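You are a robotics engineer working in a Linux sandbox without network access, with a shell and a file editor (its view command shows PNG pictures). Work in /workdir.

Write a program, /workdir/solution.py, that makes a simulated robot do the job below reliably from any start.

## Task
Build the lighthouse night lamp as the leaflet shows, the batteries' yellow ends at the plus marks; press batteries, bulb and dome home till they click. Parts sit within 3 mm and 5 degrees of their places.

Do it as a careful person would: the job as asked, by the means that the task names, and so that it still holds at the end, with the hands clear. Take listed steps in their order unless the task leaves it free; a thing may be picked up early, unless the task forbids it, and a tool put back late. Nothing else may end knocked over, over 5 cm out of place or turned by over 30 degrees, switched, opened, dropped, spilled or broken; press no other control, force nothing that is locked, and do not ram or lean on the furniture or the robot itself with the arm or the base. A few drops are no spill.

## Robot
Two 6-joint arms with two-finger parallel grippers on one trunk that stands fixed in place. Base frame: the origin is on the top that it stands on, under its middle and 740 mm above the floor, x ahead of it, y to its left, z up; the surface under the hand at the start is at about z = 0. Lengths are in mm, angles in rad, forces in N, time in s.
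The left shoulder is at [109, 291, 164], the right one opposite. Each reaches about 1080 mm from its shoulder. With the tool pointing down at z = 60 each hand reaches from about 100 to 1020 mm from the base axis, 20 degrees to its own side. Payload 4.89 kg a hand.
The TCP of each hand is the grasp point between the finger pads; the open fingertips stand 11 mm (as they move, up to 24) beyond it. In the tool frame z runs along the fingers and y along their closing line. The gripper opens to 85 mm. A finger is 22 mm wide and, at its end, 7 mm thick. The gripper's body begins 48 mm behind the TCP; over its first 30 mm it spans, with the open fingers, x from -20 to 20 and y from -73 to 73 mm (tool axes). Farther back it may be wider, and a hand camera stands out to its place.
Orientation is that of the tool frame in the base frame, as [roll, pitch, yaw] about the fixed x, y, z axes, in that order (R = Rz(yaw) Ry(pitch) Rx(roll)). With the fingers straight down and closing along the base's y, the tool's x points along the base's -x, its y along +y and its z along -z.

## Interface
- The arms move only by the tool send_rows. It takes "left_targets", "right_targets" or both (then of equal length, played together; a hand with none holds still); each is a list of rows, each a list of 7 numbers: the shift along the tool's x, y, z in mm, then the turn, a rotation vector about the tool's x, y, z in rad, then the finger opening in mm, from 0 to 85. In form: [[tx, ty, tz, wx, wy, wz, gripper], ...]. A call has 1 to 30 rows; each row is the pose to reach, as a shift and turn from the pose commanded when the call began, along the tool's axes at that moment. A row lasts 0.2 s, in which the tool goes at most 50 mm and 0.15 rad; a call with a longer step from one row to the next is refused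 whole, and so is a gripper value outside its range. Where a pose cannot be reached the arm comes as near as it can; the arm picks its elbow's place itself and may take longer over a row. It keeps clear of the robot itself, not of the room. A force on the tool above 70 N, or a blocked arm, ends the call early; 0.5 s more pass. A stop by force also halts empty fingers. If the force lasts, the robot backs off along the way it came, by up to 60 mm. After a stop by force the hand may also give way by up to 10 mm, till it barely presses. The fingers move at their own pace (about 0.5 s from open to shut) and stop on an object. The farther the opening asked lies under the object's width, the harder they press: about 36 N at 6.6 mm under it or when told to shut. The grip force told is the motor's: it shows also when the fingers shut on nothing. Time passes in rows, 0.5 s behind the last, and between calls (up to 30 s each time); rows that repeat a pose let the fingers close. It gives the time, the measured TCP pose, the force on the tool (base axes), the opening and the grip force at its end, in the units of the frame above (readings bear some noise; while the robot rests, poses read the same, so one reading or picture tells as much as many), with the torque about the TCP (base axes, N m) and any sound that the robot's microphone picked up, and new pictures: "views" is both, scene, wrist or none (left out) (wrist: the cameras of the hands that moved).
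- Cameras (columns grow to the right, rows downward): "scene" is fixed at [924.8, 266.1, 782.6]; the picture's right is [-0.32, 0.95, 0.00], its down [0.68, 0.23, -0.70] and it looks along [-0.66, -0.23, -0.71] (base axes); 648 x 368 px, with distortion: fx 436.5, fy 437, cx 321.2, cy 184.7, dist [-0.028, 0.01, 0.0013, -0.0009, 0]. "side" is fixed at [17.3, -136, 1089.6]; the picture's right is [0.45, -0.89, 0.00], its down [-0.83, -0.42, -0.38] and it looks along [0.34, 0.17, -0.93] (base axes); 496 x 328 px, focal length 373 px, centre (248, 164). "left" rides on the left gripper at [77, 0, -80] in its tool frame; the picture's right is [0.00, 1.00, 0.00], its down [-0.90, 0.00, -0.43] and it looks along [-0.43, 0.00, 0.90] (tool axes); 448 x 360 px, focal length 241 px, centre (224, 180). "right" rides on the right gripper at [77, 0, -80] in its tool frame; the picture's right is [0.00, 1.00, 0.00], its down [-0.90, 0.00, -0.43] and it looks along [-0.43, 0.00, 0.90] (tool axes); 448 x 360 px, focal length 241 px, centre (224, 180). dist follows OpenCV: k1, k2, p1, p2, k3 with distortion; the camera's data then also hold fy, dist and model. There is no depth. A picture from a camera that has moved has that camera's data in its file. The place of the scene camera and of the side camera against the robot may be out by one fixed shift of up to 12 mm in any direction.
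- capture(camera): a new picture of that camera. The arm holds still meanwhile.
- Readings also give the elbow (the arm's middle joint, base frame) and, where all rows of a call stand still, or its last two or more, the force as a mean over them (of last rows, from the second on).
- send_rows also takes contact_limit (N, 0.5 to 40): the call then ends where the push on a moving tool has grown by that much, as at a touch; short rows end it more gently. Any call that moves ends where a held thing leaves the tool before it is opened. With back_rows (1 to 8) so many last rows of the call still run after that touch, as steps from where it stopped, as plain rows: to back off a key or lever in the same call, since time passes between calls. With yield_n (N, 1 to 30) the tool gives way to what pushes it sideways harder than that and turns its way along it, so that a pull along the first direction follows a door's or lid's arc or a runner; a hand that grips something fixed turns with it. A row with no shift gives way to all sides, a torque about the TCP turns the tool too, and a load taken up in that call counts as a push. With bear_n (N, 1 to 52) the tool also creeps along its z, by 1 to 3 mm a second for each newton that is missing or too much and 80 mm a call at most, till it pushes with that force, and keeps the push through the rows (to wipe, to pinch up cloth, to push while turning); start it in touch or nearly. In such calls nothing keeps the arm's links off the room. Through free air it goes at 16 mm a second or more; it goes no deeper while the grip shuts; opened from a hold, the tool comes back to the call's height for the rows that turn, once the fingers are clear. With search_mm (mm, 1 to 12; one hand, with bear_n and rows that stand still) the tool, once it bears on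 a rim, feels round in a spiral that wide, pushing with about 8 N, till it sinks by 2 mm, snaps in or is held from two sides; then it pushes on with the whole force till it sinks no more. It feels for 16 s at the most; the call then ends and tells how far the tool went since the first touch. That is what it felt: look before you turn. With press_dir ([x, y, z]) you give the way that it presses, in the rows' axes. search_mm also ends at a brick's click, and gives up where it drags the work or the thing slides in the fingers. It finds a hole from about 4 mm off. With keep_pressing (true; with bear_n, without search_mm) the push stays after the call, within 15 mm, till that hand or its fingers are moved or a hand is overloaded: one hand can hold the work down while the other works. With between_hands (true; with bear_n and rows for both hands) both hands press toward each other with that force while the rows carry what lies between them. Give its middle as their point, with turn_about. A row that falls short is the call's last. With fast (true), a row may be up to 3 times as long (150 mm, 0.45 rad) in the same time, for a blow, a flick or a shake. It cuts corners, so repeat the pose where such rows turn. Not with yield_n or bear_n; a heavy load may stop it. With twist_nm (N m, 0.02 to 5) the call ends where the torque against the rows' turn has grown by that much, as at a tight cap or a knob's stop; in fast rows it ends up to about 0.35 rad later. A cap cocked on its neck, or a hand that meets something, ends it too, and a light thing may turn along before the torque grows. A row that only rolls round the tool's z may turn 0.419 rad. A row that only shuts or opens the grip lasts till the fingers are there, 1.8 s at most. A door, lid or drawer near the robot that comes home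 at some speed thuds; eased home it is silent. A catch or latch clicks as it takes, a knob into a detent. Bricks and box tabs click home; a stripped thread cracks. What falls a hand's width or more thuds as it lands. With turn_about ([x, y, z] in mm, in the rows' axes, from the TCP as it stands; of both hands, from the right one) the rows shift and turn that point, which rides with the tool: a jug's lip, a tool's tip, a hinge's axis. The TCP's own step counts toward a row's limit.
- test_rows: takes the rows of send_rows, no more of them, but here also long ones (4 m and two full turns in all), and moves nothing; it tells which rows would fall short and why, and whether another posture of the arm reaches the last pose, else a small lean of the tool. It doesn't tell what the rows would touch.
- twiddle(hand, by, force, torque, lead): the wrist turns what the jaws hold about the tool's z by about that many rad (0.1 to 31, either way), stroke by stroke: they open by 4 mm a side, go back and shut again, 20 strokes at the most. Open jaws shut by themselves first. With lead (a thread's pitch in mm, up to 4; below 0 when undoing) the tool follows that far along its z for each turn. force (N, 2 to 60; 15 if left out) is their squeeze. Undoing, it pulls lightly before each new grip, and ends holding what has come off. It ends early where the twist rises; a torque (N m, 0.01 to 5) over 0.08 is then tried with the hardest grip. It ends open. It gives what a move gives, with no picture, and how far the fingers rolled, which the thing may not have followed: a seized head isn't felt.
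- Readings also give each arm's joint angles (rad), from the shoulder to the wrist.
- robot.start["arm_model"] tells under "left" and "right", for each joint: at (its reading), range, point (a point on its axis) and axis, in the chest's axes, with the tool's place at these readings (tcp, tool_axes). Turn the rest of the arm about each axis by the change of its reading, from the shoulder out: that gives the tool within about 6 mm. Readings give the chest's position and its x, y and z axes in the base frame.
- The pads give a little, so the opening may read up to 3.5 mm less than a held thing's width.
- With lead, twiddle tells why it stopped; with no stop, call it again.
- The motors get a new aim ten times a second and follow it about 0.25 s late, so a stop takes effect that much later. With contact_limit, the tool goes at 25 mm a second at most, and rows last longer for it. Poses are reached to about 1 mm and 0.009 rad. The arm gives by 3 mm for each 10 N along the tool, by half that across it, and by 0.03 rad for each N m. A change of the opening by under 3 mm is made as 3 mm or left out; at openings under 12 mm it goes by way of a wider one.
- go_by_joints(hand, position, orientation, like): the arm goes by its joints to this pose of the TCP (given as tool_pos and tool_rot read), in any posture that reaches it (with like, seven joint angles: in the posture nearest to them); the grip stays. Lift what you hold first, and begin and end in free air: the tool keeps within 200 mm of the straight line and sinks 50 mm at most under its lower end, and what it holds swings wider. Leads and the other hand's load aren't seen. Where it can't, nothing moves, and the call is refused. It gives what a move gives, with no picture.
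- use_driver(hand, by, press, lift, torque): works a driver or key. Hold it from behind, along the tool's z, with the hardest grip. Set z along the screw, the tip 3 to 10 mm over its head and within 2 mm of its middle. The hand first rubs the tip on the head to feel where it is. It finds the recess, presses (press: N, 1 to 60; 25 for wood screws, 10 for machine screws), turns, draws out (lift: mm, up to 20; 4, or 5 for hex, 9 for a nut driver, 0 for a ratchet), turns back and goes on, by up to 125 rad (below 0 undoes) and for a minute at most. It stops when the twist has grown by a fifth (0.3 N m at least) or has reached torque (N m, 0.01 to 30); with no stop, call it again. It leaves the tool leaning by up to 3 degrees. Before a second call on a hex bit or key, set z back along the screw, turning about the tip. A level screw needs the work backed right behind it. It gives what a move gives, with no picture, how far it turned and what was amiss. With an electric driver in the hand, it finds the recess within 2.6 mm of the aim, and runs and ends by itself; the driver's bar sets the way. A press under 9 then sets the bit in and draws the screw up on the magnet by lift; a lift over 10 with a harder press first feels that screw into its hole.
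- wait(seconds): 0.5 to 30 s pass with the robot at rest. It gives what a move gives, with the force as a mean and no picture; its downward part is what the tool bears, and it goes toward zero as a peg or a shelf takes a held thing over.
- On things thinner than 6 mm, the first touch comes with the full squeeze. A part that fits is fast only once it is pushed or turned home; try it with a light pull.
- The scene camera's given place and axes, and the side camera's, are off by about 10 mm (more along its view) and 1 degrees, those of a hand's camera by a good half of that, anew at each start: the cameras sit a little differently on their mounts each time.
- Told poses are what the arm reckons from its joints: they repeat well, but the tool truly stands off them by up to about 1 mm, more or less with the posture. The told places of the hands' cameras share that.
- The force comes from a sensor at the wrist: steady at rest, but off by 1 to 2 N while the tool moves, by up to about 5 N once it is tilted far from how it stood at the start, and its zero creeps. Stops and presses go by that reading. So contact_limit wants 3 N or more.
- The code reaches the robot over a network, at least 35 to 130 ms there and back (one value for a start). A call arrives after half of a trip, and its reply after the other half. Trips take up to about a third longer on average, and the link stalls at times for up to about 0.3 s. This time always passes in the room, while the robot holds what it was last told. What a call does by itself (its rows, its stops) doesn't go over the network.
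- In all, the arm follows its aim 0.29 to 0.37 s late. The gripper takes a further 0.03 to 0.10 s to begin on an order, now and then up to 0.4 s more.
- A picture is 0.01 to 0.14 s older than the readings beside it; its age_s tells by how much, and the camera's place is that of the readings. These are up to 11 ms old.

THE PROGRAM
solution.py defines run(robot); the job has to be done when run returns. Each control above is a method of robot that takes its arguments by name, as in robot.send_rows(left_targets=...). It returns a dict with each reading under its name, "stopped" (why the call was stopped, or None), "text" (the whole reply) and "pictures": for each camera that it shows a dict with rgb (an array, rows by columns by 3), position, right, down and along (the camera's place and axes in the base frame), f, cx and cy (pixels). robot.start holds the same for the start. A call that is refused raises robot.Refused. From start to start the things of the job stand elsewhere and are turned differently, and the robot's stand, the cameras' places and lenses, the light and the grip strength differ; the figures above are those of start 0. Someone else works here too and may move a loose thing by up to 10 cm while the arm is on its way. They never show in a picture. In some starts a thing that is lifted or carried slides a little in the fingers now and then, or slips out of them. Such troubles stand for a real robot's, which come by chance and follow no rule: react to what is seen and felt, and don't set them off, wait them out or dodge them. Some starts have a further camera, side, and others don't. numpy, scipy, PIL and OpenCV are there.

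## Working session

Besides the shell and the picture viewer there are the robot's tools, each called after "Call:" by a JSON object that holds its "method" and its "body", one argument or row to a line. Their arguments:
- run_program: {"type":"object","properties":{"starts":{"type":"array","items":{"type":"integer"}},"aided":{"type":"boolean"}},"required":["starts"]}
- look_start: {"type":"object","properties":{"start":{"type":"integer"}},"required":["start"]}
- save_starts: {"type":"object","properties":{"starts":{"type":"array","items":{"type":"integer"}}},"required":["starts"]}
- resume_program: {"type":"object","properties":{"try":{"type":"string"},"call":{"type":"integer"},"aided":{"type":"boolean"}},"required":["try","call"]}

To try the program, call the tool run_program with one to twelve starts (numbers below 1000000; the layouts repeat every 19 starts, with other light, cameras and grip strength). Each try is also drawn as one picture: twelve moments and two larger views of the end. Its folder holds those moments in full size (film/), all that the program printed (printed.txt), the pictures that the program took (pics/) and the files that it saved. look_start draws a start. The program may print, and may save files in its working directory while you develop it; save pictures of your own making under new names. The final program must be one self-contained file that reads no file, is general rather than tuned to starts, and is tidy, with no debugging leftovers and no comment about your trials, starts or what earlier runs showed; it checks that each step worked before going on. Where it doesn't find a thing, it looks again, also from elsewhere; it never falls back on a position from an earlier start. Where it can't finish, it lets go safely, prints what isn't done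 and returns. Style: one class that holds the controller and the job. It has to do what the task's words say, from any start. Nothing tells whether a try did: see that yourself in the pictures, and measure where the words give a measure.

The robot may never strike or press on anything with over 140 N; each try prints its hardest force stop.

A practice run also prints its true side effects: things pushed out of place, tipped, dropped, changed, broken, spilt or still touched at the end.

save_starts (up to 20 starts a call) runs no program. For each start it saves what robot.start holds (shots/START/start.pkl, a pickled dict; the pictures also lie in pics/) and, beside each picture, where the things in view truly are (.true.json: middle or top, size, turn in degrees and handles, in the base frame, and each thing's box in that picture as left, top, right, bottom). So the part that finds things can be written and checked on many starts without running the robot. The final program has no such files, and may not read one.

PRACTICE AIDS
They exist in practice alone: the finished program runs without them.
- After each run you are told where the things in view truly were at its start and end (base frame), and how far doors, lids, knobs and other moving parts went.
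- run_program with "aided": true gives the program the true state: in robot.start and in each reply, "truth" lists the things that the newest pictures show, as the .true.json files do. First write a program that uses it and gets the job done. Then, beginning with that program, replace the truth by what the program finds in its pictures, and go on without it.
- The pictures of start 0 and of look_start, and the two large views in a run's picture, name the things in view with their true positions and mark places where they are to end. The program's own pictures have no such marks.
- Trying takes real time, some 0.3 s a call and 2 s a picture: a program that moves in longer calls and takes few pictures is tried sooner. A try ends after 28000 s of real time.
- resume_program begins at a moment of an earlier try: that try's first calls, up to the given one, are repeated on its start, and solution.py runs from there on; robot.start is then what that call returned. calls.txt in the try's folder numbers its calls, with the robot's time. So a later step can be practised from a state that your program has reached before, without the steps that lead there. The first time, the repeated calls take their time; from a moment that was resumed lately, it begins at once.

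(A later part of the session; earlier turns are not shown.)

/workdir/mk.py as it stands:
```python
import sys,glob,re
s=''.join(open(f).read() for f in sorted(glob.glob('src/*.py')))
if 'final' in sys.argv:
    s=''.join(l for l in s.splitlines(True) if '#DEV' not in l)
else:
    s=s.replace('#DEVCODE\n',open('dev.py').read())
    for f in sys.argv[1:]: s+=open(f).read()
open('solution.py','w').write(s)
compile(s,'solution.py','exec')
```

Call:
{"method": "run_program", "body": {
  "starts": [602,608,609,610,611,612],
  "aided": true
}}

```text
start 602: the program ran to its end; ended at 2105 s after 1262 calls; force stops 0; side effects: none; picture: runs/035_start602/film.png
truly, at the start (base frame, mm): keeper house middle [448.0, -185.0, 29.0], turned 67.0 degrees; house roof middle [462.0, -353.0, 32.0], turned -83.0 degrees; widest tower ring middle [415.0, 215.0, 27.0], turned -90.0 degrees; second widest tower ring middle [320.0, 305.0, 27.0], turned -90.0 degrees; second narrowest tower ring middle [435.0, 357.0, 27.0], turned -144.0 degrees; narrowest tower ring middle [320.0, 210.0, 27.0], turned -90.0 degrees; lantern gallery middle [305.0, -305.0, 20.0], turned -90.0 degrees; lantern tube middle [152.0, 306.0, 16.0], turned -51.0 degrees; poplar tree middle [106.0, 124.0, 28.0], turned 78.0 degrees; poplar tree middle [197.0, 25.0, 37.0], turned -14.0 degrees; lamp battery middle [176.0, -235.0, 7.0], turned -70.0 degrees; lamp battery middle [163.0, -23.0, 7.0], turned 177.0 degrees; lantern bulb middle [213.0, 387.0, 16.0], turned -76.0 degrees; lantern dome middle [153.0, -302.0, 16.0], turned -104.0 degrees; lighthouse leaflet middle [600.0, 20.0, 133.0], turned -90.0 degrees; lighthouse island base middle [335.0, 20.0, 26.0], turned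 -90.0 degrees
truly, at the end (base frame, mm): keeper house middle [351.0, -20.0, 49.0], turned 90.0 degrees; house roof middle [351.0, -20.0, 86.0], turned -90.0 degrees; widest tower ring middle [350.0, 84.0, 47.0], turned -115.0 degrees; second widest tower ring middle [350.0, 84.0, 77.0], turned -1.0 degrees; second narrowest tower ring middle [350.0, 85.0, 107.0], turned 173.0 degrees; narrowest tower ring middle [350.0, 85.0, 137.0], turned -91.0 degrees; lantern gallery middle [350.0, 85.0, 160.0], turned -61.0 degrees; lantern tube middle [350.0, 85.0, 177.0], turned -72.0 degrees; poplar tree middle [284.0, -71.0, 57.0], turned -102.0 degrees; poplar tree middle [282.0, 42.0, 57.0], turned -1.0 degrees; lamp battery middle [336.0, -20.0, 40.0], turned -90.0 degrees; lamp battery middle [367.0, -20.0, 40.0], turned -90.0 degrees; lantern bulb middle [350.0, 85.0, 174.0], turned 94.0 degrees; lantern dome middle [350.0, 85.0, 204.0], turned -140.0 degrees
The lamp is built.
clock 2105 cpu 125 calls 1199 views 226

start 608: the program ran to its end; ended at 1488 s after 834 calls; force stops 0; side effects: none; picture: runs/035_start608/film.png
truly, at the start (base frame, mm): keeper house middle [419.0, -185.0, 29.0], turned 54.0 degrees; house roof middle [395.0, -300.0, 32.0], turned -90.0 degrees; widest tower ring middle [390.0, 188.0, 27.0], turned 89.0 degrees; second widest tower ring middle [483.0, 390.0, 24.0], turned 159.0 degrees; second narrowest tower ring middle [442.0, 295.0, 27.0], turned 36.0 degrees; narrowest tower ring middle [320.0, 210.0, 27.0], turned -90.0 degrees; lantern gallery middle [485.0, -305.0, 17.0], turned 107.0 degrees; lantern tube middle [87.0, 281.0, 16.0], turned -94.0 degrees; poplar tree middle [151.0,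 -119.0, 28.0], turned 50.0 degrees; poplar tree middle [149.0, 166.0, 28.0], turned -81.0 degrees; lamp battery middle [160.0, -56.0, 7.0], turned 162.0 degrees; lamp battery middle [130.0, -160.0, 7.0], turned 2.0 degrees; lantern bulb middle [183.0, 390.0, 7.0], turned -90.0 degrees; lantern dome middle [125.0, -302.0, 16.0], turned 68.0 degrees; lighthouse leaflet middle [600.0, 20.0, 133.0], turned -90.0 degrees; lighthouse island base middle [335.0, 20.0, 26.0], turned -90.0 degrees
truly, at the end (base frame, mm): keeper house middle [352.0, -21.0, 49.0], turned 90.0 degrees; house roof middle [351.0, -21.0, 86.0], turned -91.0 degrees; widest tower ring middle [350.0, 84.0, 47.0], turned 75.0 degrees; second widest tower ring middle [350.0, 84.0, 77.0], turned 180.0 degrees; second narrowest tower ring middle [349.0, 84.0, 107.0], turned 3.0 degrees; narrowest tower ring middle [349.0, 84.0, 137.0], turned -90.0 degrees; lantern gallery middle [349.0, 84.0, 160.0], turned 164.0 degrees; lantern tube middle [349.0, 84.0, 177.0], turned -130.0 degrees; poplar tree middle [283.0, -72.0, 57.0], turned 59.0 degrees; poplar tree middle [282.0, 42.0, 57.0], turned -78.0 degrees; lamp battery middle [367.0, -21.0, 40.0], turned -90.0 degrees; lamp battery middle [336.0, -21.0, 40.0], turned -91.0 degrees; lantern dome middle [349.0, 84.0, 204.0], turned 124.0 degrees
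The lamp is built.
clock 1488 cpu 122 calls 790 views 182

start 609: the program ran to its end; ended at 1641 s after 1015 calls; force stops 0; side effects: none; picture: runs/035_start609/film.png
truly, at the start (base frame, mm): keeper house middle [431.0, -190.0, 29.0], turned 44.0 degrees; house roof middle [400.0, -364.0, 32.0], turned -95.0 degrees; widest tower ring middle [415.0, 215.0, 27.0], turned -90.0 degrees; second widest tower ring middle [422.0, 393.0, 27.0], turned -161.0 degrees; second narrowest tower ring middle [487.0, 294.0, 24.0], turned -77.0 degrees; narrowest tower ring middle [320.0, 210.0, 27.0], turned -90.0 degrees; lantern gallery middle [295.0, -365.0, 20.0], turned 93.0 degrees; lantern tube middle [235.0, 310.0, 25.0], turned -90.0 degrees; poplar tree middle [167.0, 247.0, 12.0], turned -91.0 degrees; poplar tree middle [138.0, 131.0, 28.0], turned -165.0 degrees; lamp battery middle [156.0, -103.0, 7.0], turned -43.0 degrees; lamp battery middle [151.0, -157.0, 7.0], turned -21.0 degrees; lantern bulb middle [230.0, 405.0, 16.0], turned 68.0 degrees; lantern dome middle [181.0, -358.0, 20.0], turned -52.0 degrees; lighthouse leaflet middle [597.0, 33.0, 133.0], turned -91.0 degrees; lighthouse island base middle [335.0, 20.0, 26.0], turned -90.0 degrees
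truly, at the end (base frame, mm): keeper house middle [351.0, -20.0, 49.0], turned 90.0 degrees; house roof middle [351.0, -20.0, 86.0], turned 90.0 degrees; widest tower ring middle [349.0, 84.0, 47.0], turned -115.0 degrees; second widest tower ring middle [349.0, 84.0, 77.0], turned -179.0 degrees; second narrowest tower ring middle [349.0, 84.0, 107.0], turned -59.0 degrees; narrowest tower ring middle [349.0, 84.0, 137.0], turned -90.0 degrees; lantern gallery middle [349.0, 84.0, 160.0], turned 120.0 degrees; lantern tube middle [349.0, 84.0, 177.0], turned -111.0 degrees; poplar tree middle [283.0, -71.0, 57.0], turned -149.0 degrees; poplar tree middle [282.0, 42.0, 57.0], turned 173.0 degrees; lamp battery middle [367.0, -20.0, 40.0], turned -90.0 degrees; lamp battery middle [336.0, -20.0, 40.0], turned -90.0 degrees; lantern dome middle [349.0, 84.0, 204.0], turned -11.0 degrees
The lamp is built.
clock 1641 cpu 96 calls 974 views 203

start 610: the program ran to its end; ended at 1941 s after 952 calls; force stops 0; side effects: none; picture: runs/035_start610/film.png
truly, at the start (base frame, mm): keeper house middle [395.0, -280.0, 29.0], turned -90.0 degrees; house roof middle [395.0, -400.0, 32.0], turned -90.0 degrees; widest tower ring middle [415.0, 115.0, 27.0], turned -90.0 degrees; second widest tower ring middle [291.0, 309.0, 27.0], turned -92.0 degrees; second narrowest tower ring middle [437.0, 219.0, 27.0], turned 3.0 degrees; narrowest tower ring middle [320.0, 110.0, 27.0], turned -90.0 degrees; lantern gallery middle [486.0, -430.0, 17.0], turned -54.0 degrees; lantern tube middle [114.0, 269.0, 16.0], turned -50.0 degrees; poplar tree middle [131.0, 138.0, 28.0], turned -7.0 degrees; poplar tree middle [161.0, -80.0, 28.0],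 turned -7.0 degrees; lamp battery middle [166.0, -213.0, 7.0], turned -173.0 degrees; lamp battery middle [142.0, -294.0, 7.0], turned -88.0 degrees; lantern bulb middle [205.0, 330.0, 7.0], turned -32.0 degrees; lantern dome middle [197.0, -465.0, 25.0], turned 35.0 degrees; lighthouse leaflet middle [591.0, -70.0, 133.0], turned -89.0 degrees; lighthouse island base middle [335.0, -80.0, 26.0], turned -90.0 degrees
truly, at the end (base frame, mm): keeper house middle [351.0, -120.0, 49.0], turned -90.0 degrees; house roof middle [351.0, -120.0, 86.0], turned 90.0 degrees; widest tower ring middle [349.0, -16.0, 47.0], turned -106.0 degrees; second widest tower ring middle [349.0, -16.0, 77.0], turned -90.0 degrees; second narrowest tower ring middle [349.0, -16.0, 107.0], turned 0.0 degrees; narrowest tower ring middle [349.0, -16.0, 137.0], turned -90.0 degrees; lantern gallery middle [349.0, -16.0, 160.0], turned 7.0 degrees; lantern tube middle [349.0, -16.0, 177.0], turned -90.0 degrees; poplar tree middle [284.0, -171.0, 57.0], turned -15.0 degrees; poplar tree middle [282.0, -58.0, 57.0], turned 149.0 degrees; lamp battery middle [367.0, -120.0, 40.0], turned -90.0 degrees; lantern dome middle [349.0, -16.0, 204.0], turned 79.0 degrees
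The lamp is built.
clock 1941 cpu 383 calls 896 views 227

start 611: the program ran to its end; ended at 1314 s after 774 calls; force stops 0; side effects: none; picture: runs/035_start611/film.png
truly, at the start (base frame, mm): keeper house middle [395.0, -230.0, 29.0], turned -90.0 degrees; house roof middle [417.0, -374.0, 32.0], turned -67.0 degrees; widest tower ring middle [455.0, 174.0, 27.0], turned 101.0 degrees; second widest tower ring middle [432.0, 349.0, 27.0], turned 124.0 degrees; second narrowest tower ring middle [415.0, 260.0, 27.0], turned -90.0 degrees; narrowest tower ring middle [320.0, 160.0, 27.0], turned -90.0 degrees; lantern gallery middle [305.0, -355.0, 20.0], turned -90.0 degrees; lantern tube middle [235.0, 260.0, 25.0], turned -90.0 degrees; poplar tree middle [132.0, 194.0, 28.0], turned -134.0 degrees; poplar tree middle [208.0, -36.0, 37.0], turned -104.0 degrees; lamp battery middle [174.0, -286.0, 12.0], turned -7.0 degrees; lamp battery middle [169.0, -227.0, 7.0], turned -160.0 degrees; lantern bulb middle [158.0, 317.0, 7.0], turned 134.0 degrees; lantern dome middle [196.0, -435.0, 20.0], turned -14.0 degrees; lighthouse leaflet middle [600.0, -30.0, 133.0], turned -90.0 degrees; lighthouse island base middle [335.0, -30.0, 26.0], turned -90.0 degrees
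truly, at the end (base frame, mm): keeper house middle [351.0, -70.0, 49.0], turned -90.0 degrees; house roof middle [351.0, -71.0, 86.0], turned -90.0 degrees; widest tower ring middle [349.0, 34.0, 47.0], turned 105.0 degrees; second widest tower ring middle [349.0, 35.0, 77.0], turned 90.0 degrees; second narrowest tower ring middle [349.0, 34.0, 107.0], turned -103.0 degrees; narrowest tower ring middle [349.0, 34.0, 137.0], turned -90.0 degrees; lantern gallery middle [350.0, 34.0, 160.0], turned -62.0 degrees; lantern tube middle [350.0, 34.0, 177.0], turned -107.0 degrees; poplar tree middle [283.0, -120.0, 57.0], turned 171.0 degrees; poplar tree middle [282.0, -8.0, 57.0], turned -95.0 degrees; lamp battery middle [336.0, -70.0, 40.0], turned -90.0 degrees; lamp battery middle [367.0, -70.0, 40.0], turned -90.0 degrees; lantern dome middle [350.0, 34.0, 204.0], turned 24.0 degrees
The lamp is built.
clock 1314 cpu 80 calls 718 views 176

start 612: the program ran to its end; ended at 1497 s after 855 calls; force stops 0; side effects: none; picture: runs/035_start612/film.png
truly, at the start (base frame, mm): keeper house middle [423.0, -274.0, 29.0], turned 133.0 degrees; house roof middle [395.0, -400.0, 32.0], turned -90.0 degrees; widest tower ring middle [440.0, 91.0, 27.0], turned -98.0 degrees; second widest tower ring middle [346.0, 324.0, 24.0], turned 80.0 degrees; second narrowest tower ring middle [439.0, 300.0, 27.0], turned -13.0 degrees; narrowest tower ring middle [320.0, 110.0, 27.0], turned -90.0 degrees; lantern gallery middle [485.0, -385.0, 17.0], turned -74.0 degrees; lantern tube middle [121.0, 187.0, 16.0], turned 66.0 degrees; poplar tree middle [203.0, -85.0, 37.0], turned 68.0 degrees; poplar tree middle [163.0, 79.0, 28.0], turned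 76.0 degrees; lamp battery middle [205.0, -334.0, 16.0], turned -4.0 degrees; lamp battery middle [161.0, -246.0, 7.0], turned -122.0 degrees; lantern bulb middle [201.0, 322.0, 7.0], turned 47.0 degrees; lantern dome middle [198.0, -466.0, 25.0], turned -169.0 degrees; lighthouse leaflet middle [600.0, -80.0, 133.0], turned -90.0 degrees; lighthouse island base middle [335.0, -80.0, 26.0], turned -90.0 degrees
truly, at the end (base frame, mm): keeper house middle [351.0, -120.0, 49.0], turned 90.0 degrees; house roof middle [351.0, -121.0, 86.0], turned -90.0 degrees; widest tower ring middle [350.0, -16.0, 47.0], turned -96.0 degrees; second widest tower ring middle [350.0, -16.0, 77.0], turned 91.0 degrees; second narrowest tower ring middle [350.0, -16.0, 107.0], turned -33.0 degrees; narrowest tower ring middle [349.0, -16.0, 137.0], turned -90.0 degrees; lantern gallery middle [349.0, -16.0, 160.0], turned -16.0 degrees; lantern tube middle [350.0, -16.0, 177.0], turned 37.0 degrees; poplar tree middle [282.0, -58.0, 57.0], turned 66.0 degrees; poplar tree middle [283.0, -171.0, 57.0], turned -94.0 degrees; lantern dome middle [350.0, -16.0, 204.0], turned -167.0 degrees
The lamp is built.
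clock 1497 cpu 98 calls 805 views 189
```

```bash
cd /workdir; for s in 602 608 609 610 611 612; do echo "== $s: $(grep -c 'FORCED DROP' runs/035_start$s/dev.txt) drops; $(grep -c UNDONE runs/035_start$s/dev.txt) undone; $(grep -c 'plan .* None' runs/035_start$s/dev.txt) noplan; placed $(grep -c PLACED runs/035_start$s/dev.txt)"; grep -A3 "FORCED LAY" runs/035_start$s/dev.txt | grep "refit\|plan\|found" | cut -c1-170;  grep "PLACED \(bulb\|battery\)" runs/035_start$s/dev.txt | cut -c1-110; done; grep " plan " runs/035_start610/dev.txt | cut -c1-130
```

```text
== 602: 4 drops; 0 undone; 0 noplan; placed 14
356s v45 refit roof sc 0.74 sh 2.0 rest 2 [ 100.8 -198.    24.1] d [-4.7 -2.7 -6.2] tilt 124.0 yaw 119.7 T[107.0, -194.0, 19.0] err[ 1.   0.2 -0.4] tilt 124 yaw -61.0
356s v45 plan roof stage [  98. -197.   15.] left cost 5.31 w 80/90 skew 0 lean 49/41 [ 0.   1.8 13.5]
152s v20 PLACED battery T[367.0, -20.0, 40.0] err[-0.7 -0.2  0. ] tilt 0 yaw -90.0
253s v32 PLACED battery T[336.0, -21.0, 40.0] err[0.5 0.7 0. ] tilt 24 yaw -90.0
1795s v188 PLACED bulb T[350.0, 83.0, 174.0] err[-0.8  0.6 -0.1] tilt 0 yaw 95.0
== 608: 4 drops; 0 undone; 0 noplan; placed 14
449s v53 refit roof sc 0.72 sh 2.0 rest 2 [ 289.9 -294.3   33.1] d [ 5.3  5.5 -5.7] tilt 124.0 yaw 135.0 T[296.0, -289.0, 28.0] err[-0.2  0.5 -0.4] tilt 124 yaw -45.0
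449s v53 plan roof stage [ 278. -298.   24.] left cost 5.26 w 80/90 skew 0 lean 49/41 [ 0.   1.8 13.5]
163s v20 PLACED battery T[367.0, -21.0, 40.0] err[-0.2  0.9  0. ] tilt 0 yaw -90.0
267s v31 PLACED battery T[336.0, -21.0, 40.0] err[-0.9  0.4  0. ] tilt 0 yaw -90.0
1297s v157 PLACED bulb T[350.0, 84.0, 174.0] err[-1.  -0.3 -0.1] tilt 0 yaw 33.0
== 609: 4 drops; 0 undone; 0 noplan; placed 14
277s v40 refit roof sc 0.76 sh 2.0 rest 2 [ 403.1 -290.2   33.1] d [-1.7 -4.6 -7.1] tilt 124.0 yaw -14.9 T[402.0, -298.0, 28.0] err[-1.  -0.2 -0.4] tilt 124 yaw -15.0
277s v40 plan roof stage [ 399. -282.   24.] right cost 5.25 w 80/90 skew 0 lean 49/41 [ 0.   1.8 13.5]
136s v20 PLACED battery T[367.0, -20.0, 40.0] err[-1.1  0.   0. ] tilt 0 yaw -90.0
176s v27 PLACED battery T[336.0, -20.0, 40.0] err[-1.  0.  0.] tilt 0 yaw -90.0
1364s v165 PLACED bulb T[349.0, 85.0, 174.0] err[-0.5 -0.5 -0.1] tilt 0 yaw 146.0
== 610: 4 drops; 0 undone; 0 noplan; placed 14
848s v91 refit roof sc 0.80 sh 2.0 rest 2 [ 388.4 -328.1   33.1] d [-1.3 -3.1 -7.1] tilt 124.0 yaw -14.7 T[386.0, -336.0, 28.0] err[ 0.3 -0.1 -0.4] tilt 124 yaw -15.0
848s v91 plan roof stage [ 385. -320.   24.] right cost 5.31 w 80/90 skew 0 lean 49/41 [ 0.   1.8 13.5]
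148s v20 PLACED battery T[367.0, -120.0, 40.0] err[-0.4 -0.1  0. ] tilt 0 yaw -90.0
200s v27 PLACED battery T[336.0, -120.0, 40.0] err[-0.6 -0.7  0. ] tilt 23 yaw -90.0
1681s v190 PLACED bulb T[349.0, -16.0, 174.0] err[-0.3  0.5 -0.1] tilt 0 yaw 180.0
== 611: 3 drops; 0 undone; 0 noplan; placed 14
158s v20 PLACED battery T[367.0, -70.0, 40.0] err[-0.3  0.6 -0. ] tilt 1 yaw -90.0
240s v31 PLACED battery T[335.0, -70.0, 40.0] err[ 0.5  0.7 -0. ] tilt 0 yaw -90.0
1052s v138 PLACED bulb T[350.0, 35.0, 174.0] err[-0.  -0.8 -0.1] tilt 0 yaw 166.0
== 612: 5 drops; 0 undone; 0 noplan; placed 14
489s v58 refit roof sc 0.76 sh 2.0 rest 2 [ 344.  -404.6   33.1] d [-0.6 -4.5 -7.1] tilt 124.0 yaw -14.5 T[342.0, -412.0, 28.0] err[-0.  -0.6 -0.4] tilt 124 yaw -15.0
489s v58 plan roof stage [ 352. -400.   24.] right cost 5.35 w 80/90 skew 0 lean 49/41 [ 0.   1.8 13.5]
146s v20 PLACED battery T[367.0, -120.0, 40.0] err[-0.5  0.2  0. ] tilt 0 yaw -90.0
288s v34 PLACED battery T[336.0, -120.0, 40.0] err[-0.6  0.1  0. ] tilt 45 yaw -90.0
1272s v157 PLACED bulb T[349.0, -16.0, 174.0] err[-0.7  0.4 -0.1] tilt 0 yaw 180.0
108s v15 plan battery direct left cost 0.92 w 14/24 skew 0 lean 0/0 [20.  0. 25.]
158s v22 plan battery direct left cost 0.91 w 14/24 skew 0 lean 0/0 [20. -0. 25.]
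209s v29 plan house direct left cost 0.04 w 60/70 skew 0 lean 0/0 [ 0.   0.  31.7]
706s v76 plan house stage [ 135. -190.    0.] left cost 1.58 w 74/84 skew 0 lean 17/0 [ 0.   0.  27.9]
746s v80 plan house direct left cost 0.20 w 60/70 skew 0 lean 0/0 [ 0.   0.  31.7]
848s v91 plan roof stage [ 385. -320.   24.] right cost 5.31 w 80/90 skew 0 lean 49/41 [ 0.   1.8 13.5]
890s v95 plan roof direct right cost 0.07 w 14/24 skew 0 lean 0/0 [ 0.  0. 52.]
937s v102 plan tree direct right cost 0.05 w 23.5/34 skew 0 lean 0/0 [ 0.   0.  41.7]
984s v109 plan tree stage [ 143. -202.   12.] left cost 0.69 w 23.5/34 skew 0 lean 0/0 [16.7  0.  29. ]
1035s v113 plan tree stage [ 150. -205.    0.] left cost 5.18 w 23.5/34 skew 0 lean 45/45 [14.6 -0.  38. ]
1085s v118 plan tree direct left cost 0.11 w 23.5/34 skew 0 lean 0/0 [ 0.   0.  41.7]
1166s v125 plan tree direct left cost 0.11 w 23.5/34 skew 0 lean 0/0 [ 0.   0.  41.7]
1217s v132 plan widest ring direct left cost 0.20 w 57/67 skew 0 lean 0/0 [ 0.   0.  23.3]
1263s v139 plan second widest ring direct right cost 0.54 w 53/63 skew 0 lean 0/0 [ 0.   0.  24.1]
1326s v146 plan second narrowest ring direct right cost 0.26 w 49/59 skew 0 lean 0/0 [ 0.   0.  24.8]
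1372s v153 plan narrowest ring direct right cost 0.29 w 45/55 skew 0 lean 0/0 [ 0.   0.  25.5]
1424s v160 plan gallery stage [ 420. -415.    9.] right cost 0.76 w 55.5/66 skew 0 lean 19/0 [ 0.   0.  24.1]
1454s v164 plan gallery direct right cost 0.38 w 55.5/66 skew 0 lean 0/0 [ 0.   0.  24.1]
1510s v172 plan bulb stage [151. 196.   7.] right cost 2.22 w 14/24 skew 0 lean 0/0 [20.   0.   4.5]
1556s v177 plan bulb stage [235. 265.  14.] right cost 6.14 w 14/24 skew 0 lean 45/45 [19.1 -0.  28.2]
1608s v183 plan bulb direct right cost 0.62 w 14/24 skew 0 lean 0/0 [ 0.   0.  33.5]
1690s v192 plan tube direct right cost 0.40 w 33/43 skew 0 lean 0/0 [ 0.  0. 35.]
1742s v199 plan tube direct right cost 0.38 w 33/43 skew 0 lean 0/0 [ 0.  0. 35.]
1791s v206 plan dome direct left cost 2.12 w 39/49 skew 0 lean 15/15 [ 4.1  2.4 27.7]
1864s v213 plan dome direct left cost 0.65 w 39/49 skew 0 lean 0/0 [ 0.   0.  26.8]
```

```bash
cd /workdir; python3 mk.py final; cp solution.py final_v4.py; md5sum solution.py cand.py final_v3.py; wc solution.py; grep -n "DEV\|dev\.txt\|pickle\|open(" solution.py | head; awk 'length>120' solution.py | wc -l; python3 -m pyflakes solution.py 2>&1 | head; python3 -c "import ast;ast.parse(open('solution.py').read())"
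```

```text
ed3f957fe6304f43bfe3bedb757d2d39  solution.py
ed3f957fe6304f43bfe3bedb757d2d39  cand.py
71b141a8f5920e26304f42447c021aef  final_v3.py
  1935  13387 106617 solution.py
44
python3.13: No module named pyflakes
```

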